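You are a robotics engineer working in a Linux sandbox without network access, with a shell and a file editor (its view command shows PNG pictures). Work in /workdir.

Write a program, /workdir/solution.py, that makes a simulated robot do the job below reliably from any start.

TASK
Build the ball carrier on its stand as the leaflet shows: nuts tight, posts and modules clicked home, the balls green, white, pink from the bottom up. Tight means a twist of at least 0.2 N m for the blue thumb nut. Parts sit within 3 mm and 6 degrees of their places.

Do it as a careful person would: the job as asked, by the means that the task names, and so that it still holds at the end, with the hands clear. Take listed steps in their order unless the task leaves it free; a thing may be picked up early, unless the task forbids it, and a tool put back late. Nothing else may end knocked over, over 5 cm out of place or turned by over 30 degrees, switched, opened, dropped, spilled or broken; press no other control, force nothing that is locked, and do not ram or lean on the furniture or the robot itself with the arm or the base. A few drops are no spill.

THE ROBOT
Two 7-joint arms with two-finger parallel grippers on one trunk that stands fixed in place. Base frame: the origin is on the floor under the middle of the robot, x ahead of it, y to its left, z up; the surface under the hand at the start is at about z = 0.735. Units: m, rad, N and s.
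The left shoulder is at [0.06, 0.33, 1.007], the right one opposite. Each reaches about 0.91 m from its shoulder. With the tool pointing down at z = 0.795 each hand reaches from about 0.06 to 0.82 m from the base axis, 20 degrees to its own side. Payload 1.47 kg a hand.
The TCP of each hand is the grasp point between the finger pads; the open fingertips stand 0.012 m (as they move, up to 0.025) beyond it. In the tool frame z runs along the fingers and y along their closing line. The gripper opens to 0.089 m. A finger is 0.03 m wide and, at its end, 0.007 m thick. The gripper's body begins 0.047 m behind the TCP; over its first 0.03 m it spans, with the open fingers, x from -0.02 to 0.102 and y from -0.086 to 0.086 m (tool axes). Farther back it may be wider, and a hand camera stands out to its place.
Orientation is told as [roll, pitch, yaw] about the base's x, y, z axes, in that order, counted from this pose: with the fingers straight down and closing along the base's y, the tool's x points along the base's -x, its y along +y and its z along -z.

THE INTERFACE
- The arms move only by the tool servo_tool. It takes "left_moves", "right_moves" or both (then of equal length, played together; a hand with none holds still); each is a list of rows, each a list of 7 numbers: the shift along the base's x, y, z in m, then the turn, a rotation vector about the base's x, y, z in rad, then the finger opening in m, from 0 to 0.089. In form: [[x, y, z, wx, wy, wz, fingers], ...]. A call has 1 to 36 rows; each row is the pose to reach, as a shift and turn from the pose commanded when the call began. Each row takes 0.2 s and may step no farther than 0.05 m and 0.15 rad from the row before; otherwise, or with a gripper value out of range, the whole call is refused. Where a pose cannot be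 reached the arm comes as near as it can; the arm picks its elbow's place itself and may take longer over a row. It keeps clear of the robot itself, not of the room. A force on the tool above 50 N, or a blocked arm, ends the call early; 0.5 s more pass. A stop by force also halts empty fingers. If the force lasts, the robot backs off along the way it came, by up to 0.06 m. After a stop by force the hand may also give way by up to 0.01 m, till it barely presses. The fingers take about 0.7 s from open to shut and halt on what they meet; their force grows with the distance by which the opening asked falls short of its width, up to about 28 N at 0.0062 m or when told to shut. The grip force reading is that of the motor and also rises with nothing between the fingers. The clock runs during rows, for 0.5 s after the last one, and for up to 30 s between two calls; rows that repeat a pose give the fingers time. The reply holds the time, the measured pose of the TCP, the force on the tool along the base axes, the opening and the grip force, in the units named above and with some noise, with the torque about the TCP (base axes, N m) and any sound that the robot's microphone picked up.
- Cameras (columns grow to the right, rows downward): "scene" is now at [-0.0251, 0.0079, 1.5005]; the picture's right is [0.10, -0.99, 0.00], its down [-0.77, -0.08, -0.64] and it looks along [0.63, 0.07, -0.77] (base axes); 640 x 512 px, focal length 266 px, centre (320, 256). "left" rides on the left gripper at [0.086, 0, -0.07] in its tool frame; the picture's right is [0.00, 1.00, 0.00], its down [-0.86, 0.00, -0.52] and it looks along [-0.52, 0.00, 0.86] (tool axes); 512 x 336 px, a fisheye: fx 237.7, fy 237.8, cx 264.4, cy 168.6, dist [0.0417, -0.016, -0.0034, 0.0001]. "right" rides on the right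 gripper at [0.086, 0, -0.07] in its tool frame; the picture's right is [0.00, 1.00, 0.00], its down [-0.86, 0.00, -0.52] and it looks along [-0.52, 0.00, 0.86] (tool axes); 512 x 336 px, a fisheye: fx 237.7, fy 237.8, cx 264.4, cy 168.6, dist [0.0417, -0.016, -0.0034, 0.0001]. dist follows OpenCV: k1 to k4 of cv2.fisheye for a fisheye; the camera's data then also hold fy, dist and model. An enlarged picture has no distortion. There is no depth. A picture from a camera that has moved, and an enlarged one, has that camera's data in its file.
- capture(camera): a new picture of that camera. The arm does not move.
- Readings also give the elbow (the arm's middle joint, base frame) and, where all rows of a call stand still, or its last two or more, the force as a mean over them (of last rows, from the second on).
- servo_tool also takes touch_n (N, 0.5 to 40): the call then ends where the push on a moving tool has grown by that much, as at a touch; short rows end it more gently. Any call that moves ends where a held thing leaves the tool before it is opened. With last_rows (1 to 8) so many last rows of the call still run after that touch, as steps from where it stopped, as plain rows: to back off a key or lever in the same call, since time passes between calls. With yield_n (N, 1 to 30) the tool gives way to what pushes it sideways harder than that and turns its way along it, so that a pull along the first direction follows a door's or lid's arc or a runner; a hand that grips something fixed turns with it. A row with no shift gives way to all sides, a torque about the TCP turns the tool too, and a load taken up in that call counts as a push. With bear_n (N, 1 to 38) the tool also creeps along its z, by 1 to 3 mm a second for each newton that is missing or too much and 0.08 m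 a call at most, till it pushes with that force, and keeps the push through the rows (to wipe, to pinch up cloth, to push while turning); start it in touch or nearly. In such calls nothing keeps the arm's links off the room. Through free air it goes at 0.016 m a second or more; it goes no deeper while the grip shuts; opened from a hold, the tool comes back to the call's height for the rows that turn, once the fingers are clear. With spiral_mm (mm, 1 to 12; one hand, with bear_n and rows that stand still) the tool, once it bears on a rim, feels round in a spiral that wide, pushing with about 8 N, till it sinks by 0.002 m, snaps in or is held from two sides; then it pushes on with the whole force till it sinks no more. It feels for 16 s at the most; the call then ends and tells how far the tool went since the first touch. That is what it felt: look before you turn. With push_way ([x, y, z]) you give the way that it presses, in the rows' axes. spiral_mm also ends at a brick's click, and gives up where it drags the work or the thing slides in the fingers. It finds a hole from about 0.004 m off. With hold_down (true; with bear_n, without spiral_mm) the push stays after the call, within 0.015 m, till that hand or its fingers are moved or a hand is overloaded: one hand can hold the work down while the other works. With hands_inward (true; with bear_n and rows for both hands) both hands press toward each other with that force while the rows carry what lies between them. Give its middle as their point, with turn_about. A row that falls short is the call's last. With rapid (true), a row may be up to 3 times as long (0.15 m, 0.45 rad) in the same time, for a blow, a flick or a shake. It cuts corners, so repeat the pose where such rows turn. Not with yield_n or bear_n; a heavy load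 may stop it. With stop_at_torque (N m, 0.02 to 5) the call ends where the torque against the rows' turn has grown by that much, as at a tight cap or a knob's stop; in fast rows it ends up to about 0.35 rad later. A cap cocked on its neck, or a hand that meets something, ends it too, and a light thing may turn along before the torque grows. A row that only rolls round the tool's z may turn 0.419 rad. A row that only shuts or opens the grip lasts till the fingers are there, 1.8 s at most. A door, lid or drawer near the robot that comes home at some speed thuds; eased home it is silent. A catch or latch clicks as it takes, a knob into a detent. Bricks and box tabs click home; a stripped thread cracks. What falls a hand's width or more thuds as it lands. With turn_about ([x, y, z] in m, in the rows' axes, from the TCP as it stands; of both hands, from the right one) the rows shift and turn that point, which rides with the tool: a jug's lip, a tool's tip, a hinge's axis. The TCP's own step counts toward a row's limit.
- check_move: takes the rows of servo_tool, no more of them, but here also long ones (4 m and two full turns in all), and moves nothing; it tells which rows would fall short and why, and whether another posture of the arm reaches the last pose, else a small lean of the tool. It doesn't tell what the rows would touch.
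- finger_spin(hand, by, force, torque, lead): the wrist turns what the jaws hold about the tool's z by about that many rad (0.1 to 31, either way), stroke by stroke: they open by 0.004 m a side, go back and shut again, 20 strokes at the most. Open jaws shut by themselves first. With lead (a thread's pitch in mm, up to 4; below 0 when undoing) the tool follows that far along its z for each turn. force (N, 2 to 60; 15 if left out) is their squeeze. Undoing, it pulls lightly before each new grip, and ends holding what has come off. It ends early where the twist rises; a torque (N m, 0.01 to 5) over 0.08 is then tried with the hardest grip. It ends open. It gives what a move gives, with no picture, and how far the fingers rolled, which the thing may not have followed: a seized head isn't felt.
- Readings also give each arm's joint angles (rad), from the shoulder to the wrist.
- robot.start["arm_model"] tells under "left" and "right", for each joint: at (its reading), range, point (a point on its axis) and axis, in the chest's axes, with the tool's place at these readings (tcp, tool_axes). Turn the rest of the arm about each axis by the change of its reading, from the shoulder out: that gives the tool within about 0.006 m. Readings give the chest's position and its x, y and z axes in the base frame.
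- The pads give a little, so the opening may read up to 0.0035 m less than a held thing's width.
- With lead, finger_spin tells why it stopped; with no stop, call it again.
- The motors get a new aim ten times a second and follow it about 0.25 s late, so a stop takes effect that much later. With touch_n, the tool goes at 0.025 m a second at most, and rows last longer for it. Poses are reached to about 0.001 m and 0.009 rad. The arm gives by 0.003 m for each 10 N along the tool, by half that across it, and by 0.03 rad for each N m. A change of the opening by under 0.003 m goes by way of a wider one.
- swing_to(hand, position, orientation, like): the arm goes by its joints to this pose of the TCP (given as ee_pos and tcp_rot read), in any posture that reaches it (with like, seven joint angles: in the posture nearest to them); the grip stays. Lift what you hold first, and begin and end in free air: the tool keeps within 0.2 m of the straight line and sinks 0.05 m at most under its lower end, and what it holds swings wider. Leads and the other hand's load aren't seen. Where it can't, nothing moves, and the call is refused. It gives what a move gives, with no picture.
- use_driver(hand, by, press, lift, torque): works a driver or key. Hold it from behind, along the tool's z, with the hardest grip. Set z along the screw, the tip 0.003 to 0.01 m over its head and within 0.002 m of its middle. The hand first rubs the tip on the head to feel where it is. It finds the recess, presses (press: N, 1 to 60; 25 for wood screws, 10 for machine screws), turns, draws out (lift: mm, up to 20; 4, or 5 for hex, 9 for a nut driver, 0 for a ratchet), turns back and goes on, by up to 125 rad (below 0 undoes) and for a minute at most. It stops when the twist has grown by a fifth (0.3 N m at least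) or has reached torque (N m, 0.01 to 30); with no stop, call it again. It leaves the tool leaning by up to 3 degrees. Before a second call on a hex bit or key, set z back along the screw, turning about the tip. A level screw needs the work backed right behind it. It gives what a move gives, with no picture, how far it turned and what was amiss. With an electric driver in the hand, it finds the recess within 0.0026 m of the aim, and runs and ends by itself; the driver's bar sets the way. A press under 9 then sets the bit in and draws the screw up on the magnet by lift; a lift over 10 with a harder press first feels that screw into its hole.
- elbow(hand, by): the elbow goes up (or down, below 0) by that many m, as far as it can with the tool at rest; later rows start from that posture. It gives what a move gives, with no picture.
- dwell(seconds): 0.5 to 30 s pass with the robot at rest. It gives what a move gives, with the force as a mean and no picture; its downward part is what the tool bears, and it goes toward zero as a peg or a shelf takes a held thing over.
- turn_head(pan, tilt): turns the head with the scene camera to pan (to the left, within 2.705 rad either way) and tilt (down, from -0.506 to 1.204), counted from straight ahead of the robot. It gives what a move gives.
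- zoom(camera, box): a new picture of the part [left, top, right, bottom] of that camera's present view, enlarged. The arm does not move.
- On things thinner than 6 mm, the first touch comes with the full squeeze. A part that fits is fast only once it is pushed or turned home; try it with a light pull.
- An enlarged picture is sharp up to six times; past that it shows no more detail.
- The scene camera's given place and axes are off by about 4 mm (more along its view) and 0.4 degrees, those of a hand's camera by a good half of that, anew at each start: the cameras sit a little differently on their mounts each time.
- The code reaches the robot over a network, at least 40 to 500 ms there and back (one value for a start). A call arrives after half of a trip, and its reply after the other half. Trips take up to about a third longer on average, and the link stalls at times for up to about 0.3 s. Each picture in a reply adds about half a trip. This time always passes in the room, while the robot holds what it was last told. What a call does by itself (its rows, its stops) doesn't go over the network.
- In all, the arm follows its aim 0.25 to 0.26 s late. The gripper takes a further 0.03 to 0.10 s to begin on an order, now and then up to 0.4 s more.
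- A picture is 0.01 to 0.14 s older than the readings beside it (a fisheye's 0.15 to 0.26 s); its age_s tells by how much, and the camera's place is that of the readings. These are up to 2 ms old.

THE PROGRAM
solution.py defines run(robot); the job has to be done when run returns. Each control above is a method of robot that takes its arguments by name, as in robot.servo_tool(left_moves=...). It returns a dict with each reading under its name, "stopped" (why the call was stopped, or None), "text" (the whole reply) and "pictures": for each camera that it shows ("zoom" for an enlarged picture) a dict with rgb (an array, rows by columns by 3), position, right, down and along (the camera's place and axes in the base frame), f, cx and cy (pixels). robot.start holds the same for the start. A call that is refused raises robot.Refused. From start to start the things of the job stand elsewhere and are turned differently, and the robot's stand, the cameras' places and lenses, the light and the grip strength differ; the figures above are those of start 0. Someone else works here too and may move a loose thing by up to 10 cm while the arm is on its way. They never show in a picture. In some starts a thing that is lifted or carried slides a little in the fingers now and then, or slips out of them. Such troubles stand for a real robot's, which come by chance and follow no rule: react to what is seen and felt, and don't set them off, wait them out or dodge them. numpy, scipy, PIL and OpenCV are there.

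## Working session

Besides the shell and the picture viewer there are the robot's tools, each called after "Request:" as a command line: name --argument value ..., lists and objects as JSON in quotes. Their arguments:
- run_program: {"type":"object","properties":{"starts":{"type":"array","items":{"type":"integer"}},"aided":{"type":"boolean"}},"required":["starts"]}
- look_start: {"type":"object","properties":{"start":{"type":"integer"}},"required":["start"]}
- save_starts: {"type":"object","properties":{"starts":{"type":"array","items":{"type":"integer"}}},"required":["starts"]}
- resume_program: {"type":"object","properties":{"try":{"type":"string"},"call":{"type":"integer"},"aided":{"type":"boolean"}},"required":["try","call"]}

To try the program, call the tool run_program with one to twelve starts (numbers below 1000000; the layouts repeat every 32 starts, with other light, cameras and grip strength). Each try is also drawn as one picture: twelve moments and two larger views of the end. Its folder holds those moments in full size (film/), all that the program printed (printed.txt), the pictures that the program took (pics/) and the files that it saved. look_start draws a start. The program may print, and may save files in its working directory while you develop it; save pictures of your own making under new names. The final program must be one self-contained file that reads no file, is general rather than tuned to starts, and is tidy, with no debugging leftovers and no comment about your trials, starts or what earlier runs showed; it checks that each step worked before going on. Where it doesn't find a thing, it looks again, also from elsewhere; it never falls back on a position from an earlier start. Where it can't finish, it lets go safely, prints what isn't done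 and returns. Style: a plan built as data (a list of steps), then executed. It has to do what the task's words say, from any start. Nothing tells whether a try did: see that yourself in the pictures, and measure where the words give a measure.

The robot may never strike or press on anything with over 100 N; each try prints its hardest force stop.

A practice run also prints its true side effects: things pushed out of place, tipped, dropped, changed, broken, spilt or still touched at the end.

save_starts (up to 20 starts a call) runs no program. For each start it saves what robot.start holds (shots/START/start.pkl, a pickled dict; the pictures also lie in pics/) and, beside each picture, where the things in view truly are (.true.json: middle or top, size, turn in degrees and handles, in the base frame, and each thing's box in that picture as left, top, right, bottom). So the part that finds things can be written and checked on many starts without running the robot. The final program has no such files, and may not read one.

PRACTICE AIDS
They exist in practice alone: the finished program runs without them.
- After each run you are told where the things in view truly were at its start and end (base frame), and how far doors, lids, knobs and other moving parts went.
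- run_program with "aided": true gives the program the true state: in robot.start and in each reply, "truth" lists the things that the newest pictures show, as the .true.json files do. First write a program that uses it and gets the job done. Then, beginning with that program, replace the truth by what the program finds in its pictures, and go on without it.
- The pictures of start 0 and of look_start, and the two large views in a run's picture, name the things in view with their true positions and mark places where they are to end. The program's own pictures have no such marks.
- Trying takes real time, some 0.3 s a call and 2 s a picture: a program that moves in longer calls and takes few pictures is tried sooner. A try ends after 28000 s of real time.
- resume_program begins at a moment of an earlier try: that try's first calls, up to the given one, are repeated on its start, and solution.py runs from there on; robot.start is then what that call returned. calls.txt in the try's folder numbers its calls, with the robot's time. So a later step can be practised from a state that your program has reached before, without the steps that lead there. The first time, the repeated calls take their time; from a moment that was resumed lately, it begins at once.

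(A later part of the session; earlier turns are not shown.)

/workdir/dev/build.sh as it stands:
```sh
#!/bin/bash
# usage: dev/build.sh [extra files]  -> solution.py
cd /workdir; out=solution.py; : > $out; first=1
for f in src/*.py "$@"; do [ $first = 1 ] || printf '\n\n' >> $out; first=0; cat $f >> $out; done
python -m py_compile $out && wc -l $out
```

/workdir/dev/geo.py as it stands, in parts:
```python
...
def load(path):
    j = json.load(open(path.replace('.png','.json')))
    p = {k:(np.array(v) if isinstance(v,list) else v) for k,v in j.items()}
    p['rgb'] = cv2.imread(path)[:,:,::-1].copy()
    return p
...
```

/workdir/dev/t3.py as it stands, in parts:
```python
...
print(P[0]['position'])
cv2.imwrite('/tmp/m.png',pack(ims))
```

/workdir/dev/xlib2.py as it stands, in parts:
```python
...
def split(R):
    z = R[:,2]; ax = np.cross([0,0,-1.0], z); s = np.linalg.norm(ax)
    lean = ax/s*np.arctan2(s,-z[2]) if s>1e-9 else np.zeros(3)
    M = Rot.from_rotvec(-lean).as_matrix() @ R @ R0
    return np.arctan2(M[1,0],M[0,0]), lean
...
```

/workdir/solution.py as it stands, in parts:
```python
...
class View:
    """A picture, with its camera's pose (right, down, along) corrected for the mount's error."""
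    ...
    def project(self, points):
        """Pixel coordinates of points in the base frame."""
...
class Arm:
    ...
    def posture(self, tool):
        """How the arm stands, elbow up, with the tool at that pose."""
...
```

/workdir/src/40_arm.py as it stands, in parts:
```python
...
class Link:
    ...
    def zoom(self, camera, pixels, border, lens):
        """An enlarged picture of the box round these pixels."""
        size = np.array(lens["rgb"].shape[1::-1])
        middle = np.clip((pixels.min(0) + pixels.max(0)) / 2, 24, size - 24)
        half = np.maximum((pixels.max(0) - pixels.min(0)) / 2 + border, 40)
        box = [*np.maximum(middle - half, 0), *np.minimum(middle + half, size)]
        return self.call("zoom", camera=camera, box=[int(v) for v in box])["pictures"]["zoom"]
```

Request:
run_program --starts '[3,4,5,6,7,9,11,13,14,15,17,50]' --aided true

```text
start 3: the program ran to its end; ended at 15 s after 8 calls; force stops 0; side effects: none; picture: runs/009_start3/film.png
truly, at the start (base frame, m): cart chassis middle [0.426, 0.212, 0.758], turned -95.0 degrees; wheelset middle [0.548, 0.484, 0.763], turned -76.0 degrees; wheelset middle [0.521, 0.194, 0.763], turned 33.0 degrees; cart deck middle [0.428, -0.1, 0.743], turned -92.0 degrees; teal rack frame middle [0.598, 0.093, 0.74], turned 88.0 degrees; purple rack frame middle [0.33, 0.271, 0.74], turned -89.0 degrees; green cargo ball middle [0.429, -0.291, 0.761], turned 163.0 degrees; white cargo ball middle [0.308, -0.121, 0.761], turned -18.0 degrees; pink cargo ball middle [0.347, -0.349, 0.761], turned -17.0 degrees; rack cross middle [0.332, 0.409, 0.747], turned 171.0 degrees; blue thumb nut middle [0.32, 0.122, 0.742], turned 67.0 degrees; blue thumb nut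 middle [0.34, 0.068, 0.742], turned -45.0 degrees; drive motor middle [0.763, -0.319, 0.752], turned 67.0 degrees; battery block middle [0.583, -0.078, 0.75], turned 32.0 degrees; receiver block middle [0.339, -0.201, 0.746], turned -70.0 degrees; headlamp middle [0.32, 0.013, 0.75], turned -135.0 degrees
truly, at the end (base frame, m): cart chassis middle [0.426, 0.212, 0.758], turned -95.0 degrees; wheelset middle [0.548, 0.484, 0.763], turned -76.0 degrees; wheelset middle [0.521, 0.194, 0.763], turned 33.0 degrees; cart deck middle [0.428, -0.1, 0.743], turned -92.0 degrees; teal rack frame middle [0.598, 0.093, 0.74], turned 88.0 degrees; purple rack frame middle [0.33, 0.271, 0.74], turned -89.0 degrees; green cargo ball middle [0.429, -0.291, 0.761], turned 163.0 degrees; white cargo ball middle [0.308, -0.121, 0.761], turned -18.0 degrees; pink cargo ball middle [0.347, -0.349, 0.761], turned -17.0 degrees; rack cross middle [0.332, 0.409, 0.747], turned 171.0 degrees; blue thumb nut middle [0.32, 0.122, 0.742], turned 67.0 degrees; blue thumb nut middle [0.34, 0.068, 0.742], turned -45.0 degrees; drive motor middle [0.763, -0.319, 0.752], turned 67.0 degrees; battery block middle [0.583, -0.078, 0.75], turned 32.0 degrees; receiver block middle [0.339, -0.201, 0.746], turned -70.0 degrees; headlamp middle [0.32, 0.013, 0.75], turned -135.0 degrees
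[-0.8 -0.6 -0.   2.3 -0.   1.5 -1.3] 1.2
[-0.8 -0.6 -0.   2.3 -0.   1.5 -1.3] 2.0

start 4: the program ran to its end; ended at 18 s after 8 calls; force stops 0; side effects: none; picture: runs/009_start4/film.png
truly, at the start (base frame, m): cart chassis middle [0.54, 0.443, 0.758], turned 92.0 degrees; wheelset middle [0.739, 0.5, 0.763], turned 34.0 degrees; wheelset middle [0.713, 0.268, 0.763], turned 107.0 degrees; cart deck middle [0.524, 0.044, 0.743], turned -90.0 degrees; teal rack frame middle [0.41, 0.144, 0.74], turned -22.0 degrees; purple rack frame middle [0.452, 0.347, 0.74], turned -97.0 degrees; green cargo ball middle [0.49, -0.233, 0.761], turned -159.0 degrees; white cargo ball middle [0.868, -0.125, 0.761], turned 115.0 degrees; pink cargo ball middle [0.766, 0.002, 0.761], turned 86.0 degrees; rack cross middle [0.437, 0.484, 0.747], turned -39.0 degrees; blue thumb nut middle [0.691, 0.165, 0.742], turned -149.0 degrees; blue thumb nut middle [0.36, 0.349, 0.742], turned -160.0 degrees; drive motor middle [0.778, -0.258, 0.752], turned 82.0 degrees; battery block middle [0.431, -0.016, 0.75], turned -115.0 degrees; receiver block middle [0.738, -0.048, 0.746], turned -180.0 degrees; headlamp middle [0.416, -0.086, 0.75], turned -114.0 degrees
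truly, at the end (base frame, m): cart chassis middle [0.54, 0.443, 0.758], turned 92.0 degrees; wheelset middle [0.739, 0.5, 0.763], turned 34.0 degrees; wheelset middle [0.713, 0.268, 0.763], turned 107.0 degrees; cart deck middle [0.524, 0.044, 0.743], turned -90.0 degrees; teal rack frame middle [0.41, 0.144, 0.74], turned -22.0 degrees; purple rack frame middle [0.452, 0.347, 0.74], turned -97.0 degrees; green cargo ball middle [0.49, -0.233, 0.761], turned -159.0 degrees; white cargo ball middle [0.868, -0.125, 0.761], turned 115.0 degrees; pink cargo ball middle [0.766, 0.002, 0.761], turned 86.0 degrees; rack cross middle [0.437, 0.484, 0.747], turned -39.0 degrees; blue thumb nut middle [0.691, 0.165, 0.742], turned -149.0 degrees; blue thumb nut middle [0.36, 0.349, 0.742], turned -160.0 degrees; drive motor middle [0.778, -0.258, 0.752], turned 82.0 degrees; battery block middle [0.431, -0.016, 0.75], turned -115.0 degrees; receiver block middle [0.738, -0.048, 0.746], turned -180.0 degrees; headlamp middle [0.416, -0.086, 0.75], turned -114.0 degrees
[-0.8 -0.6 -0.   2.3 -0.   1.5 -1.3] 1.6
[-0.8 -0.6 -0.   2.3 -0.   1.5 -1.3] 1.9

start 5: the program ran to its end; ended at 17 s after 8 calls; force stops 0; side effects: none; picture: runs/009_start5/film.png
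truly, at the start (base frame, m): cart chassis middle [0.435, 0.171, 0.758], turned -89.0 degrees; wheelset middle [0.583, 0.337, 0.765], turned -90.0 degrees; wheelset middle [0.614, 0.116, 0.763], turned -6.0 degrees; cart deck middle [0.428, -0.15, 0.743], turned -92.0 degrees; teal rack frame middle [0.349, 0.078, 0.74], turned 93.0 degrees; purple rack frame middle [0.325, 0.189, 0.74], turned 58.0 degrees; green cargo ball middle [0.547, -0.452, 0.761], turned -167.0 degrees; white cargo ball middle [0.315, -0.344, 0.761], turned -27.0 degrees; pink cargo ball middle [0.557, -0.088, 0.761], turned -71.0 degrees; rack cross middle [0.457, 0.413, 0.747], turned 178.0 degrees; blue thumb nut middle [0.288, -0.215, 0.742], turned 128.0 degrees; blue thumb nut middle [0.585, -0.015, 0.742], turned -120.0 degrees; drive motor middle [0.418, -0.37, 0.752], turned 71.0 degrees; battery block middle [0.309, -0.005, 0.75], turned 11.0 degrees; receiver block middle [0.383, -0.433, 0.746], turned 92.0 degrees; headlamp middle [0.728, -0.265, 0.75], turned 69.0 degrees
truly, at the end (base frame, m): cart chassis middle [0.435, 0.171, 0.758], turned -89.0 degrees; wheelset middle [0.583, 0.337, 0.765], turned -90.0 degrees; wheelset middle [0.614, 0.116, 0.763], turned -6.0 degrees; cart deck middle [0.428, -0.15, 0.743], turned -92.0 degrees; teal rack frame middle [0.349, 0.078, 0.74], turned 93.0 degrees; purple rack frame middle [0.325, 0.189, 0.74], turned 58.0 degrees; green cargo ball middle [0.547, -0.452, 0.761], turned -167.0 degrees; white cargo ball middle [0.315, -0.344, 0.761], turned -27.0 degrees; pink cargo ball middle [0.557, -0.088, 0.761], turned -71.0 degrees; rack cross middle [0.457, 0.413, 0.747], turned 178.0 degrees; blue thumb nut middle [0.288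, -0.215, 0.742], turned 128.0 degrees; blue thumb nut middle [0.585, -0.015, 0.742], turned -120.0 degrees; drive motor middle [0.418, -0.37, 0.752], turned 71.0 degrees; battery block middle [0.309, -0.005, 0.75], turned 11.0 degrees; receiver block middle [0.383, -0.433, 0.746], turned 92.0 degrees; headlamp middle [0.728, -0.265, 0.75], turned 69.0 degrees
[-0.8 -0.6 -0.   2.3 -0.   1.5 -1.3] 1.7
[-0.8 -0.6 -0.   2.3 -0.   1.5 -1.3] 2.0

start 6: the program ran to its end; ended at 15 s after 8 calls; force stops 0; side effects: none; picture: runs/009_start6/film.png
truly, at the start (base frame, m): cart chassis middle [0.587, 0.254, 0.758], turned -86.0 degrees; wheelset middle [0.775, 0.379, 0.765], turned -22.0 degrees; wheelset middle [0.737, 0.24, 0.763], turned -78.0 degrees; cart deck middle [0.576, -0.099, 0.743], turned -90.0 degrees; teal rack frame middle [0.467, 0.113, 0.74], turned -66.0 degrees; purple rack frame middle [0.459, 0.239, 0.74], turned -22.0 degrees; green cargo ball middle [0.804, -0.196, 0.761], turned 59.0 degrees; white cargo ball middle [0.581, -0.396, 0.761], turned 80.0 degrees; pink cargo ball middle [0.748, -0.108, 0.761], turned -59.0 degrees; rack cross middle [0.456, -0.019, 0.747], turned -20.0 degrees; blue thumb nut middle [0.427, 0.316, 0.742], turned -77.0 degrees; blue thumb nut middle [0.448, -0.242, 0.742], turned -145.0 degrees; drive motor middle [0.484, -0.325, 0.752], turned 42.0 degrees; battery block middle [0.572, -0.275, 0.75], turned 143.0 degrees; receiver block middle [0.477, -0.151, 0.746], turned -82.0 degrees; headlamp middle [0.739, 0.004, 0.75], turned -58.0 degrees
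truly, at the end (base frame, m): cart chassis middle [0.587, 0.254, 0.758], turned -86.0 degrees; wheelset middle [0.775, 0.379, 0.765], turned -22.0 degrees; wheelset middle [0.737, 0.24, 0.763], turned -78.0 degrees; cart deck middle [0.576, -0.099, 0.743], turned -90.0 degrees; teal rack frame middle [0.467, 0.113, 0.74], turned -66.0 degrees; purple rack frame middle [0.459, 0.239, 0.74], turned -22.0 degrees; green cargo ball middle [0.804, -0.196, 0.761], turned 59.0 degrees; white cargo ball middle [0.581, -0.396, 0.761], turned 80.0 degrees; pink cargo ball middle [0.748, -0.108, 0.761], turned -59.0 degrees; rack cross middle [0.456, -0.019, 0.747], turned -20.0 degrees; blue thumb nut middle [0.427, 0.316, 0.742], turned -77.0 degrees; blue thumb nut middle [0.448, -0.242, 0.742], turned -145.0 degrees; drive motor middle [0.484, -0.325, 0.752], turned 42.0 degrees; battery block middle [0.572, -0.275, 0.75], turned 143.0 degrees; receiver block middle [0.477, -0.151, 0.746], turned -82.0 degrees; headlamp middle [0.739, 0.004, 0.75], turned -58.0 degrees
[-0.8 -0.6 -0.   2.3 -0.   1.5 -1.3] 1.7
[-0.8 -0.6 -0.   2.3 -0.   1.5 -1.3] 1.9

start 7: the program ran to its end; ended at 16 s after 8 calls; force stops 0; side effects: none; picture: runs/009_start7/film.png
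truly, at the start (base frame, m): cart chassis middle [0.425, 0.183, 0.758], turned -92.0 degrees; wheelset middle [0.631, 0.383, 0.765], turned -96.0 degrees; wheelset middle [0.558, 0.291, 0.767], turned -90.0 degrees; cart deck middle [0.395, -0.135, 0.743], turned -90.0 degrees; teal rack frame middle [0.307, 0.092, 0.74], turned 120.0 degrees; purple rack frame middle [0.317, 0.355, 0.74], turned 175.0 degrees; green cargo ball middle [0.498, -0.273, 0.769], turned 3.0 degrees; white cargo ball middle [0.595, 0.165, 0.761], turned -141.0 degrees; pink cargo ball middle [0.409, -0.383, 0.761], turned 160.0 degrees; rack cross middle [0.425, 0.414, 0.747], turned 44.0 degrees; blue thumb nut middle [0.327, 0.184, 0.742], turned 60.0 degrees; blue thumb nut middle [0.352, 0.277, 0.742], turned -8.0 degrees; drive motor middle [0.66, -0.245, 0.752], turned 28.0 degrees; battery block middle [0.58, -0.071, 0.75], turned 63.0 degrees; receiver block middle [0.307, -0.202, 0.746], turned -174.0 degrees; headlamp middle [0.387, -0.308, 0.75], turned 19.0 degrees
truly, at the end (base frame, m): cart chassis middle [0.425, 0.183, 0.758], turned -92.0 degrees; wheelset middle [0.631, 0.383, 0.765], turned -96.0 degrees; wheelset middle [0.558, 0.291, 0.767], turned -90.0 degrees; cart deck middle [0.395, -0.135, 0.743], turned -90.0 degrees; teal rack frame middle [0.307, 0.092, 0.74], turned 120.0 degrees; purple rack frame middle [0.317, 0.355, 0.74], turned 175.0 degrees; green cargo ball middle [0.498, -0.273, 0.769], turned 3.0 degrees; white cargo ball middle [0.595, 0.165, 0.761], turned -141.0 degrees; pink cargo ball middle [0.409, -0.383, 0.761], turned 160.0 degrees; rack cross middle [0.425, 0.414, 0.747], turned 44.0 degrees; blue thumb nut middle [0.327, 0.184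, 0.742], turned 60.0 degrees; blue thumb nut middle [0.352, 0.277, 0.742], turned -8.0 degrees; drive motor middle [0.66, -0.245, 0.752], turned 28.0 degrees; battery block middle [0.58, -0.071, 0.75], turned 63.0 degrees; receiver block middle [0.307, -0.202, 0.746], turned -174.0 degrees; headlamp middle [0.387, -0.308, 0.75], turned 19.0 degrees
[-0.8 -0.6 -0.   2.3 -0.   1.5 -1.3] 1.4
[-0.8 -0.6 -0.   2.3 -0.   1.5 -1.3] 2.0

start 9: the program ran to its end; ended at 18 s after 8 calls; force stops 0; side effects: none; picture: runs/009_start9/film.png
truly, at the start (base frame, m): cart chassis middle [0.45, 0.252, 0.758], turned -95.0 degrees; wheelset middle [0.69, 0.443, 0.763], turned -177.0 degrees; wheelset middle [0.608, 0.341, 0.767], turned -90.0 degrees; cart deck middle [0.475, -0.071, 0.743], turned -92.0 degrees; teal rack frame middle [0.618, 0.217, 0.74], turned 73.0 degrees; purple rack frame middle [0.345, 0.283, 0.74], turned 122.0 degrees; green cargo ball middle [0.634, -0.06, 0.761], turned 169.0 degrees; white cargo ball middle [0.607, -0.357, 0.761], turned 45.0 degrees; pink cargo ball middle [0.662, 0.11, 0.761], turned 41.0 degrees; rack cross middle [0.489, 0.469, 0.747], turned 172.0 degrees; blue thumb nut middle [0.565, -0.005, 0.742], turned -77.0 degrees; blue thumb nut middle [0.352, -0.32, 0.742], turned -86.0 degrees; drive motor middle [0.7, -0.293, 0.752], turned -46.0 degrees; battery block middle [0.38, -0.11, 0.75], turned 123.0 degrees; receiver block middle [0.355, 0.035, 0.746], turned 41.0 degrees; headlamp middle [0.453, -0.281, 0.75], turned 179.0 degrees
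truly, at the end (base frame, m): cart chassis middle [0.45, 0.252, 0.758], turned -95.0 degrees; wheelset middle [0.69, 0.443, 0.763], turned -177.0 degrees; wheelset middle [0.608, 0.341, 0.767], turned -90.0 degrees; cart deck middle [0.475, -0.071, 0.743], turned -92.0 degrees; teal rack frame middle [0.618, 0.217, 0.74], turned 73.0 degrees; purple rack frame middle [0.345, 0.283, 0.74], turned 122.0 degrees; green cargo ball middle [0.634, -0.06, 0.761], turned 169.0 degrees; white cargo ball middle [0.607, -0.357, 0.761], turned 45.0 degrees; pink cargo ball middle [0.662, 0.11, 0.761], turned 41.0 degrees; rack cross middle [0.489, 0.469, 0.747], turned 172.0 degrees; blue thumb nut middle [0.565, -0.005, 0.742], turned -77.0 degrees; blue thumb nut middle [0.352, -0.32, 0.742], turned -86.0 degrees; drive motor middle [0.7, -0.293, 0.752], turned -46.0 degrees; battery block middle [0.38, -0.11, 0.75], turned 123.0 degrees; receiver block middle [0.355, 0.035, 0.746], turned 41.0 degrees; headlamp middle [0.453, -0.281, 0.75], turned 179.0 degrees
[-0.8 -0.6 -0.   2.3 -0.   1.5 -1.3] 1.8
[-0.8 -0.6 -0.   2.3 -0.   1.5 -1.3] 2.0

start 11: the program ran to its end; ended at 15 s after 8 calls; force stops 0; side effects: none; picture: runs/009_start11/film.png
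truly, at the start (base frame, m): cart chassis middle [0.521, 0.218, 0.758], turned -93.0 degrees; wheelset middle [0.715, 0.274, 0.765], turned 109.0 degrees; wheelset middle [0.536, 0.442, 0.763], turned -167.0 degrees; cart deck middle [0.513, -0.066, 0.743], turned -90.0 degrees; teal rack frame middle [0.418, 0.104, 0.74], turned -108.0 degrees; purple rack frame middle [0.419, 0.277, 0.74], turned -114.0 degrees; green cargo ball middle [0.624, -0.384, 0.761], turned 39.0 degrees; white cargo ball middle [0.74, -0.267, 0.761], turned 142.0 degrees; pink cargo ball middle [0.507, -0.361, 0.761], turned -163.0 degrees; rack cross middle [0.423, 0.445, 0.747], turned 36.0 degrees; blue thumb nut middle [0.404, -0.205, 0.742], turned 14.0 degrees; blue thumb nut middle [0.683, 0.21, 0.742], turned -130.0 degrees; drive motor middle [0.513, -0.248, 0.752], turned 103.0 degrees; battery block middle [0.612, 0.205, 0.75], turned -134.0 degrees; receiver block middle [0.7, -0.084, 0.746], turned -56.0 degrees; headlamp middle [0.413, -0.031, 0.75], turned -56.0 degrees
truly, at the end (base frame, m): cart chassis middle [0.521, 0.218, 0.758], turned -93.0 degrees; wheelset middle [0.715, 0.274, 0.765], turned 109.0 degrees; wheelset middle [0.536, 0.442, 0.763], turned -167.0 degrees; cart deck middle [0.513, -0.066, 0.743], turned -90.0 degrees; teal rack frame middle [0.418, 0.104, 0.74], turned -108.0 degrees; purple rack frame middle [0.419, 0.277, 0.74], turned -114.0 degrees; green cargo ball middle [0.624, -0.384, 0.761], turned 39.0 degrees; white cargo ball middle [0.74, -0.267, 0.761], turned 142.0 degrees; pink cargo ball middle [0.507, -0.361, 0.761], turned -163.0 degrees; rack cross middle [0.423, 0.445, 0.747], turned 36.0 degrees; blue thumb nut middle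 [0.404, -0.205, 0.742], turned 14.0 degrees; blue thumb nut middle [0.683, 0.21, 0.742], turned -130.0 degrees; drive motor middle [0.513, -0.248, 0.752], turned 103.0 degrees; battery block middle [0.612, 0.205, 0.75], turned -134.0 degrees; receiver block middle [0.7, -0.084, 0.746], turned -56.0 degrees; headlamp middle [0.413, -0.031, 0.75], turned -56.0 degrees
[-0.8 -0.6 -0.   2.3 -0.   1.5 -1.3] 1.7
[-0.8 -0.6 -0.   2.3 -0.   1.5 -1.3] 1.8

start 13: the program ran to its end; ended at 14 s after 8 calls; force stops 0; side effects: none; picture: runs/009_start13/film.png
truly, at the start (base frame, m): cart chassis middle [0.473, 0.34, 0.758], turned -89.0 degrees; wheelset middle [0.732, 0.57, 0.763], turned -127.0 degrees; wheelset middle [0.608, 0.391, 0.767], turned -90.0 degrees; cart deck middle [0.462, -0.006, 0.743], turned -98.0 degrees; teal rack frame middle [0.377, 0.332, 0.74], turned -143.0 degrees; purple rack frame middle [0.66, 0.22, 0.74], turned -48.0 degrees; green cargo ball middle [0.743, -0.187, 0.761], turned 44.0 degrees; white cargo ball middle [0.565, -0.319, 0.761], turned -162.0 degrees; pink cargo ball middle [0.653, 0.066, 0.761], turned -175.0 degrees; rack cross middle [0.37, 0.207, 0.747], turned -170.0 degrees; blue thumb nut middle [0.357, -0.124, 0.742], turned -13.0 degrees; blue thumb nut middle [0.343, 0.069, 0.742], turned -77.0 degrees; drive motor middle [0.457, -0.204, 0.752], turned -71.0 degrees; battery block middle [0.343, -0.006, 0.75], turned -97.0 degrees; receiver block middle [0.58, 0.01, 0.746], turned 87.0 degrees; headlamp middle [0.67, -0.273, 0.75], turned -19.0 degrees
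truly, at the end (base frame, m): cart chassis middle [0.473, 0.34, 0.758], turned -89.0 degrees; wheelset middle [0.732, 0.57, 0.763], turned -127.0 degrees; wheelset middle [0.608, 0.391, 0.767], turned -90.0 degrees; cart deck middle [0.462, -0.006, 0.743], turned -98.0 degrees; teal rack frame middle [0.377, 0.332, 0.74], turned -143.0 degrees; purple rack frame middle [0.66, 0.22, 0.74], turned -48.0 degrees; green cargo ball middle [0.743, -0.187, 0.761], turned 44.0 degrees; white cargo ball middle [0.565, -0.319, 0.761], turned -162.0 degrees; pink cargo ball middle [0.653, 0.066, 0.761], turned -175.0 degrees; rack cross middle [0.37, 0.207, 0.747], turned -170.0 degrees; blue thumb nut middle [0.357, -0.124, 0.742], turned -13.0 degrees; blue thumb nut middle [0.343, 0.069, 0.742], turned -77.0 degrees; drive motor middle [0.457, -0.204, 0.752], turned -71.0 degrees; battery block middle [0.343, -0.006, 0.75], turned -97.0 degrees; receiver block middle [0.58, 0.01, 0.746], turned 87.0 degrees; headlamp middle [0.67, -0.273, 0.75], turned -19.0 degrees
[-0.8 -0.6 -0.   2.3 -0.   1.5 -1.3] 1.9
[-0.8 -0.6 -0.   2.3 -0.   1.5 -1.3] 1.2

start 14: the program ran to its end; ended at 14 s after 8 calls; force stops 0; side effects: none; picture: runs/009_start14/film.png
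truly, at the start (base frame, m): cart chassis middle [0.428, 0.278, 0.758], turned -87.0 degrees; wheelset middle [0.55, 0.579, 0.763], turned -30.0 degrees; wheelset middle [0.438, 0.571, 0.763], turned 99.0 degrees; cart deck middle [0.423, -0.01, 0.743], turned 88.0 degrees; teal rack frame middle [0.325, 0.253, 0.74], turned -88.0 degrees; purple rack frame middle [0.531, 0.288, 0.74], turned 139.0 degrees; green cargo ball middle [0.603, -0.313, 0.761], turned 144.0 degrees; white cargo ball middle [0.291, -0.143, 0.761], turned -164.0 degrees; pink cargo ball middle [0.513, -0.14, 0.769], turned 90.0 degrees; rack cross middle [0.337, 0.467, 0.747], turned -167.0 degrees; blue thumb nut middle [0.323, -0.04, 0.742], turned 39.0 degrees; blue thumb nut middle [0.588, 0.063, 0.742], turned 166.0 degrees; drive motor middle [0.592, -0.005, 0.752], turned -97.0 degrees; battery block middle [0.626, 0.185, 0.75], turned -165.0 degrees; receiver block middle [0.334, 0.152, 0.746], turned 144.0 degrees; headlamp middle [0.42, -0.198, 0.75], turned -164.0 degrees
truly, at the end (base frame, m): cart chassis middle [0.428, 0.278, 0.758], turned -87.0 degrees; wheelset middle [0.55, 0.579, 0.763], turned -30.0 degrees; wheelset middle [0.438, 0.571, 0.763], turned 99.0 degrees; cart deck middle [0.423, -0.01, 0.743], turned 88.0 degrees; teal rack frame middle [0.325, 0.253, 0.74], turned -88.0 degrees; purple rack frame middle [0.531, 0.288, 0.74], turned 139.0 degrees; green cargo ball middle [0.603, -0.313, 0.761], turned 144.0 degrees; white cargo ball middle [0.291, -0.143, 0.761], turned -164.0 degrees; pink cargo ball middle [0.513, -0.14, 0.769], turned 90.0 degrees; rack cross middle [0.337, 0.467, 0.747], turned -167.0 degrees; blue thumb nut middle [0.323,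 -0.04, 0.742], turned 39.0 degrees; blue thumb nut middle [0.588, 0.063, 0.742], turned 166.0 degrees; drive motor middle [0.592, -0.005, 0.752], turned -97.0 degrees; battery block middle [0.626, 0.185, 0.75], turned -165.0 degrees; receiver block middle [0.334, 0.152, 0.746], turned 144.0 degrees; headlamp middle [0.42, -0.198, 0.75], turned -164.0 degrees
[-0.8 -0.6 -0.   2.3 -0.   1.5 -1.3] 1.9
[-0.8 -0.6 -0.   2.3 -0.   1.5 -1.3] 1.4

start 15: the program ran to its end; ended at 15 s after 8 calls; force stops 0; side effects: none; picture: runs/009_start15/film.png
truly, at the start (base frame, m): cart chassis middle [0.584, 0.252, 0.758], turned -92.0 degrees; wheelset middle [0.725, 0.544, 0.763], turned -159.0 degrees; wheelset middle [0.708, 0.295, 0.765], turned 46.0 degrees; cart deck middle [0.514, -0.037, 0.743], turned -83.0 degrees; teal rack frame middle [0.459, 0.197, 0.74], turned -86.0 degrees; purple rack frame middle [0.478, 0.322, 0.74], turned 45.0 degrees; green cargo ball middle [0.737, -0.318, 0.761], turned 113.0 degrees; white cargo ball middle [0.594, -0.314, 0.761], turned -167.0 degrees; pink cargo ball middle [0.86, -0.24, 0.761], turned -97.0 degrees; rack cross middle [0.518, 0.502, 0.747], turned -176.0 degrees; blue thumb nut middle [0.782, 0.068, 0.742], turned 98.0 degrees; blue thumb nut middle [0.6, -0.032, 0.742], turned -114.0 degrees; drive motor middle [0.554, -0.226, 0.752], turned -106.0 degrees; battery block middle [0.74, 0.182, 0.75], turned -12.0 degrees; receiver block middle [0.505, -0.313, 0.746], turned -45.0 degrees; headlamp middle [0.437, -0.264, 0.75], turned 24.0 degrees
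truly, at the end (base frame, m): cart chassis middle [0.584, 0.252, 0.758], turned -92.0 degrees; wheelset middle [0.725, 0.544, 0.763], turned -159.0 degrees; wheelset middle [0.708, 0.295, 0.765], turned 46.0 degrees; cart deck middle [0.514, -0.037, 0.743], turned -83.0 degrees; teal rack frame middle [0.459, 0.197, 0.74], turned -86.0 degrees; purple rack frame middle [0.478, 0.322, 0.74], turned 45.0 degrees; green cargo ball middle [0.737, -0.318, 0.761], turned 113.0 degrees; white cargo ball middle [0.594, -0.314, 0.761], turned -167.0 degrees; pink cargo ball middle [0.86, -0.24, 0.761], turned -97.0 degrees; rack cross middle [0.518, 0.502, 0.747], turned -176.0 degrees; blue thumb nut middle [0.782, 0.068, 0.742], turned 98.0 degrees; blue thumb nut middle [0.6, -0.032, 0.742], turned -114.0 degrees; drive motor middle [0.554, -0.226, 0.752], turned -106.0 degrees; battery block middle [0.74, 0.182, 0.75], turned -12.0 degrees; receiver block middle [0.505, -0.313, 0.746], turned -45.0 degrees; headlamp middle [0.437, -0.264, 0.75], turned 24.0 degrees
[-0.8 -0.6 -0.   2.3 -0.   1.5 -1.3] 1.2
[-0.8 -0.6 -0.   2.3 -0.   1.5 -1.3] 2.0

start 17: the program ran to its end; ended at 18 s after 8 calls; force stops 0; side effects: none; picture: runs/009_start17/film.png
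truly, at the start (base frame, m): cart chassis middle [0.498, 0.341, 0.758], turned 94.0 degrees; wheelset middle [0.713, 0.553, 0.763], turned -36.0 degrees; wheelset middle [0.631, 0.242, 0.763], turned -104.0 degrees; cart deck middle [0.469, -0.047, 0.743], turned -89.0 degrees; teal rack frame middle [0.345, 0.145, 0.74], turned 27.0 degrees; purple rack frame middle [0.362, 0.38, 0.74], turned -158.0 degrees; green cargo ball middle [0.693, -0.287, 0.761], turned -27.0 degrees; white cargo ball middle [0.655, 0.018, 0.761], turned -166.0 degrees; pink cargo ball middle [0.441, 0.14, 0.761], turned -82.0 degrees; rack cross middle [0.39, 0.488, 0.747], turned 106.0 degrees; blue thumb nut middle [0.334, -0.14, 0.742], turned 167.0 degrees; blue thumb nut middle [0.345, 0.242, 0.742], turned -15.0 degrees; drive motor middle [0.399, -0.252, 0.752], turned 169.0 degrees; battery block middle [0.382, -0.067, 0.75], turned 72.0 degrees; receiver block middle [0.322, -0.226, 0.746], turned -11.0 degrees; headlamp middle [0.49, -0.25, 0.75], turned 74.0 degrees
truly, at the end (base frame, m): cart chassis middle [0.498, 0.341, 0.758], turned 94.0 degrees; wheelset middle [0.713, 0.553, 0.763], turned -36.0 degrees; wheelset middle [0.631, 0.242, 0.763], turned -104.0 degrees; cart deck middle [0.469, -0.047, 0.743], turned -89.0 degrees; teal rack frame middle [0.345, 0.145, 0.74], turned 27.0 degrees; purple rack frame middle [0.362, 0.38, 0.74], turned -158.0 degrees; green cargo ball middle [0.693, -0.287, 0.761], turned -27.0 degrees; white cargo ball middle [0.655, 0.018, 0.761], turned -166.0 degrees; pink cargo ball middle [0.441, 0.14, 0.761], turned -82.0 degrees; rack cross middle [0.39, 0.488, 0.747], turned 106.0 degrees; blue thumb nut middle [0.334, -0.14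, 0.742], turned 167.0 degrees; blue thumb nut middle [0.345, 0.242, 0.742], turned -15.0 degrees; drive motor middle [0.399, -0.252, 0.752], turned 169.0 degrees; battery block middle [0.382, -0.067, 0.75], turned 72.0 degrees; receiver block middle [0.322, -0.226, 0.746], turned -11.0 degrees; headlamp middle [0.49, -0.25, 0.75], turned 74.0 degrees
[-0.8 -0.6 -0.   2.3 -0.   1.5 -1.3] 2.1
[-0.8 -0.6 -0.   2.3 -0.   1.5 -1.3] 1.6

start 50: the program ran to its end; ended at 17 s after 9 calls; force stops 0; side effects: none; picture: runs/009_start50/film.png
truly, at the start (base frame, m): cart chassis middle [0.443, 0.255, 0.758], turned -88.0 degrees; wheelset middle [0.699, 0.503, 0.763], turned -165.0 degrees; wheelset middle [0.629, 0.309, 0.763], turned -36.0 degrees; cart deck middle [0.411, -0.039, 0.743], turned -90.0 degrees; teal rack frame middle [0.314, 0.125, 0.74], turned -159.0 degrees; purple rack frame middle [0.335, 0.317, 0.74], turned -117.0 degrees; green cargo ball middle [0.455, -0.278, 0.761], turned -55.0 degrees; white cargo ball middle [0.681, -0.294, 0.761], turned 106.0 degrees; pink cargo ball middle [0.75, -0.162, 0.761], turned -147.0 degrees; rack cross middle [0.403, 0.467, 0.747], turned -134.0 degrees; blue thumb nut middle [0.332, -0.055, 0.742], turned -75.0 degrees; blue thumb nut middle [0.31, 0.023, 0.742], turned -7.0 degrees; drive motor middle [0.602, -0.059, 0.752], turned -98.0 degrees; battery block middle [0.36, -0.263, 0.75], turned 136.0 degrees; receiver block middle [0.329, -0.134, 0.746], turned -68.0 degrees; headlamp middle [0.617, 0.048, 0.75], turned -149.0 degrees
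truly, at the end (base frame, m): cart chassis middle [0.443, 0.255, 0.758], turned -88.0 degrees; wheelset middle [0.699, 0.503, 0.763], turned -165.0 degrees; wheelset middle [0.629, 0.309, 0.763], turned -36.0 degrees; cart deck middle [0.411, -0.039, 0.743], turned -90.0 degrees; teal rack frame middle [0.314, 0.125, 0.74], turned -159.0 degrees; purple rack frame middle [0.335, 0.317, 0.74], turned -117.0 degrees; green cargo ball middle [0.455, -0.278, 0.761], turned -55.0 degrees; white cargo ball middle [0.681, -0.294, 0.761], turned 106.0 degrees; pink cargo ball middle [0.75, -0.162, 0.761], turned -147.0 degrees; rack cross middle [0.403, 0.467, 0.747], turned -134.0 degrees; blue thumb nut middle [0.332, -0.055, 0.742], turned -75.0 degrees; blue thumb nut middle [0.31, 0.023, 0.742], turned -7.0 degrees; drive motor middle [0.602, -0.059, 0.752], turned -98.0 degrees; battery block middle [0.36, -0.263, 0.75], turned 136.0 degrees; receiver block middle [0.329, -0.134, 0.746], turned -68.0 degrees; headlamp middle [0.617, 0.048, 0.75], turned -149.0 degrees
[-0.8 -0.6 -0.   2.3 -0.   1.5 -1.3] 1.9
[-0.8 -0.6 -0.   2.3 -0.   1.5 -1.3] 1.5
```

```bash
cd /workdir
cat > dev/t5.py <<'E'
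exec(open('/workdir/dev/common.py').read())
def mosaic(tiles):
    first=tiles[0]
    lefts=[int(round(first['cx']-t['cx'])) for t in tiles]
    rgb=np.zeros((first['rgb'].shape[0],lefts[-1]+first['rgb'].shape[1],3),np.uint8)
    for l,t in zip(lefts,tiles): rgb[:,l:l+t['rgb'].shape[1]]=t['rgb']
    return dict(first,rgb=rgb)
files=sorted(glob.glob('/workdir/runs/00[89]_start*/scene.pkl'),key=lambda f:int(f.split('start')[1].split('/')[0]))
D={int(f.split('start')[1].split('/')[0]):pickle.load(open(f,'rb')) for f in files}
if __name__=='__main__':
  ims=[]
  for k,d in D.items():
    t=d['tiles']; print(k,[(round(x['cx'],2),round(x['cy'],2),round(x['f'],1)) for x in t], t[0]['rgb'][:,-100:].mean((0,1)), t[1]['rgb'][:,int(640-100-(t[0]['cx']-t[1]['cx'])):int(640-(t[0]['cx']-t[1]['cx']))].mean((0,1)))
    v=View(mosaic(t)); print('  bench',v.bench)
    # ortho
    xs=np.arange(1.05,0.2,-0.003); ys=np.arange(0.9,-0.55,-0.003)
    P=np.stack(np.broadcast_arrays(xs[:,None],ys[None,:],0.735),-1)
    px=(v.project(P)-0.5).astype(np.float32)
    ims.append(cv2.putText(cv2.remap(v.picture['rgb'],px,None,cv2.INTER_LINEAR)[:,:,::-1].copy(),str(k),(5,270),0,0.8,(0,255,255),2))
  H,W=ims[0].shape[:2]; M=np.zeros((H*4,W*4,3),np.uint8)
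  for i,im in enumerate(ims): M[i//4*H:i//4*H+H,i%4*W:i%4*W+W]=im
  cv2.imwrite('/tmp/m.png',M)
E
python dev/t5.py
```

```text
0 [(571.9, 222.1, 721.5), (127.7, 222.1, 721.5)] [107.91 109.94 109.53] [107.87 109.92 109.56]
  bench [122.09 134.34 147.09]
1 [(572.8, 222.4, 722.2), (128.6, 222.4, 722.2)] [117.81 121.12 115.3 ] [117.75 121.11 115.34]
  bench [144.58 156.05 160.75]
2 [(571.0, 223.9, 720.5), (128.5, 223.9, 720.5)] [134.51 139.57 131.  ] [132.03 137.   128.62]
  bench [149.52 164.92 168.61]
3 [(571.9, 222.1, 720.3), (127.7, 222.1, 720.3)] [120.73 112.88 107.48] [114.1  106.63 101.56]
  bench [120.5  123.02 126.65]
4 [(574.5, 222.4, 720.5), (129.8, 222.4, 720.5)] [113.59 112.88 108.04] [113.62 112.92 108.06]
  bench [133.37 142.84 148.23]
5 [(577.5, 222.4, 723.2), (129.8, 222.4, 723.2)] [130.95 129.51 123.98] [125.8  124.44 119.18]
  bench [135.89 147.13 156.74]
6 [(573.4, 223.9, 721.3), (128.5, 223.9, 721.3)] [100.07  94.61  85.02] [100.07  94.61  85.  ]
  bench [129.49 135.62 134.1 ]
7 [(571.2, 222.9, 719.8), (129.6, 222.9, 719.8)] [127.29 132.12 131.19] [120.37 125.09 124.24]
  bench [127.06 141.46 150.51]
9 [(573.3, 222.8, 721.3), (127.7, 222.8, 721.3)] [120.57 121.82 119.07] [118.13 119.33 116.65]
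  bench [133.74 143.25 149.  ]
11 [(576.0, 224.2, 723.7), (127.6, 224.2, 723.7)] [110.75 106.93 101.74] [110.7  106.91 101.7 ]
  bench [129.89 135.95 140.08]
13 [(569.2, 223.3, 717.9), (128.0, 223.3, 717.9)] [138.57 138.29 131.12] [136.9  136.58 129.53]
  bench [157.65 169.62 175.3 ]
14 [(573.7, 222.9, 720.8), (127.5, 222.9, 720.8)] [119.26 125.05 122.73] [112.47 118.11 116.  ]
  bench [122.41 136.62 141.94]
15 [(573.3, 222.6, 721.7), (128.5, 222.6, 721.7)] [94.72 94.16 92.59] [94.75 94.21 92.64]
  bench [123.92 130.9  136.6 ]
17 [(574.5, 224.9, 722.3), (130.6, 224.9, 722.3)] [125.08 125.41 123.18] [122.49 122.84 120.7 ]
  bench [134.06 144.04 151.4 ]
18 [(572.4, 222.5, 721.0), (129.8, 222.5, 721.0)] [138.93 139.29 138.5 ] [132.59 133.02 132.32]
  bench [141.11 152.28 160.46]
50 [(572.7, 223.5, 721.4), (128.0, 223.5, 721.4)] [126.81 122.81 110.35] [123.45 119.58 107.39]
  bench [135.55 141.31 135.6 ]
```

View /tmp/m.png

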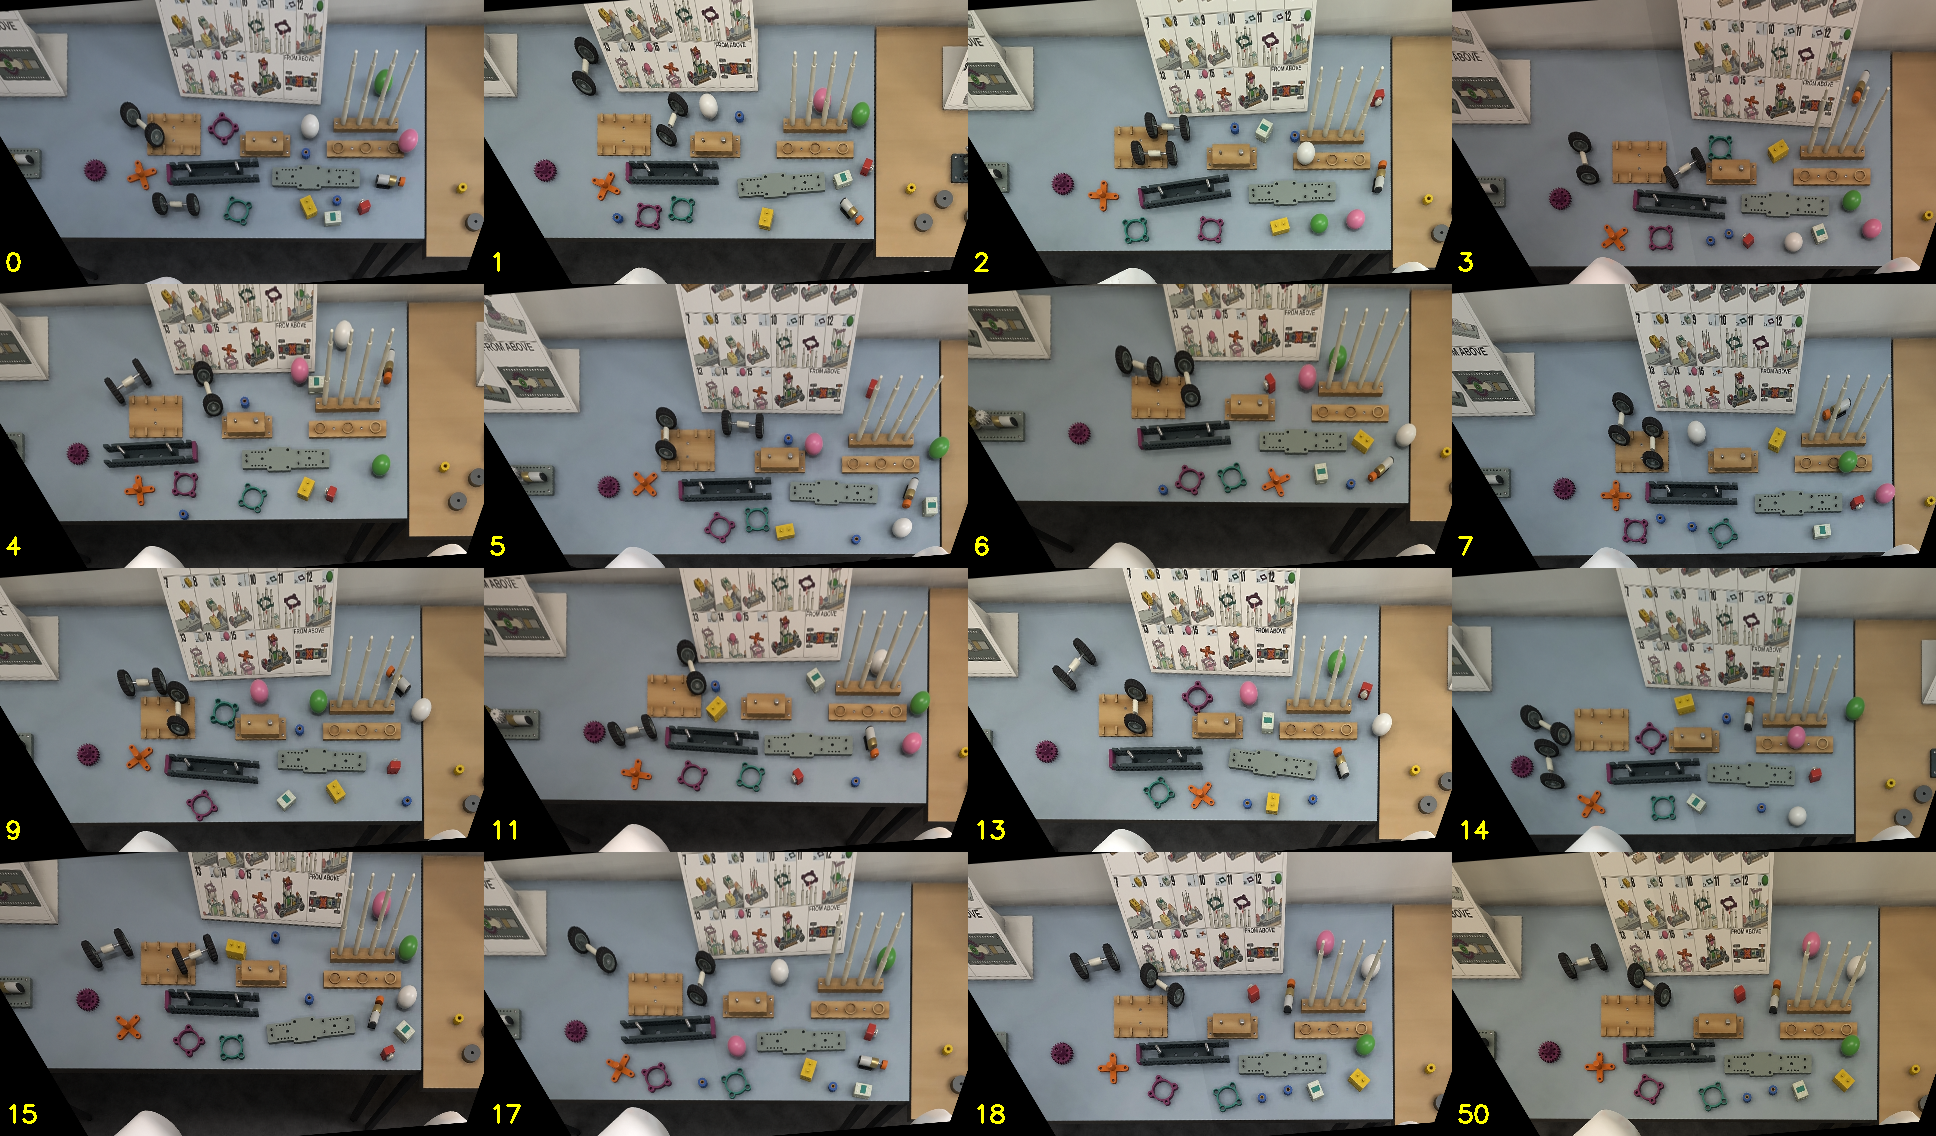

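```bash
cd /workdir && python - <<'E'
import cv2,numpy as np
a=cv2.imread('runs/003_start0/pics/005_zoom.png'); b=cv2.imread('runs/003_start0/pics/010_zoom.png')
c=cv2.imread('runs/003_start0/pics/011_zoom.png'); d=cv2.imread('runs/009_start5/pics/010_zoom.png') if False else cv2.imread(sorted(__import__('glob').glob('runs/009_start5/pics/*zoom.png'))[0])
M=np.vstack([np.hstack([a,d]),np.hstack([b,c])])
cv2.imwrite('/tmp/m.png',(255*(M/255.)**0.75).astype(np.uint8))
E
cat runs/003_start0/pics/005_zoom.json
```

```text
{"position": [-0.0193, 0.0125, 1.5109], "right": [0.1495, -0.9888, 0.0], "down": [-0.676, -0.1022, -0.7298], "along": [0.7216, 0.1091, -0.6836], "f": 1311.2, "cx": 246.2, "cy": 423.4, "age_s": 0.049}
```

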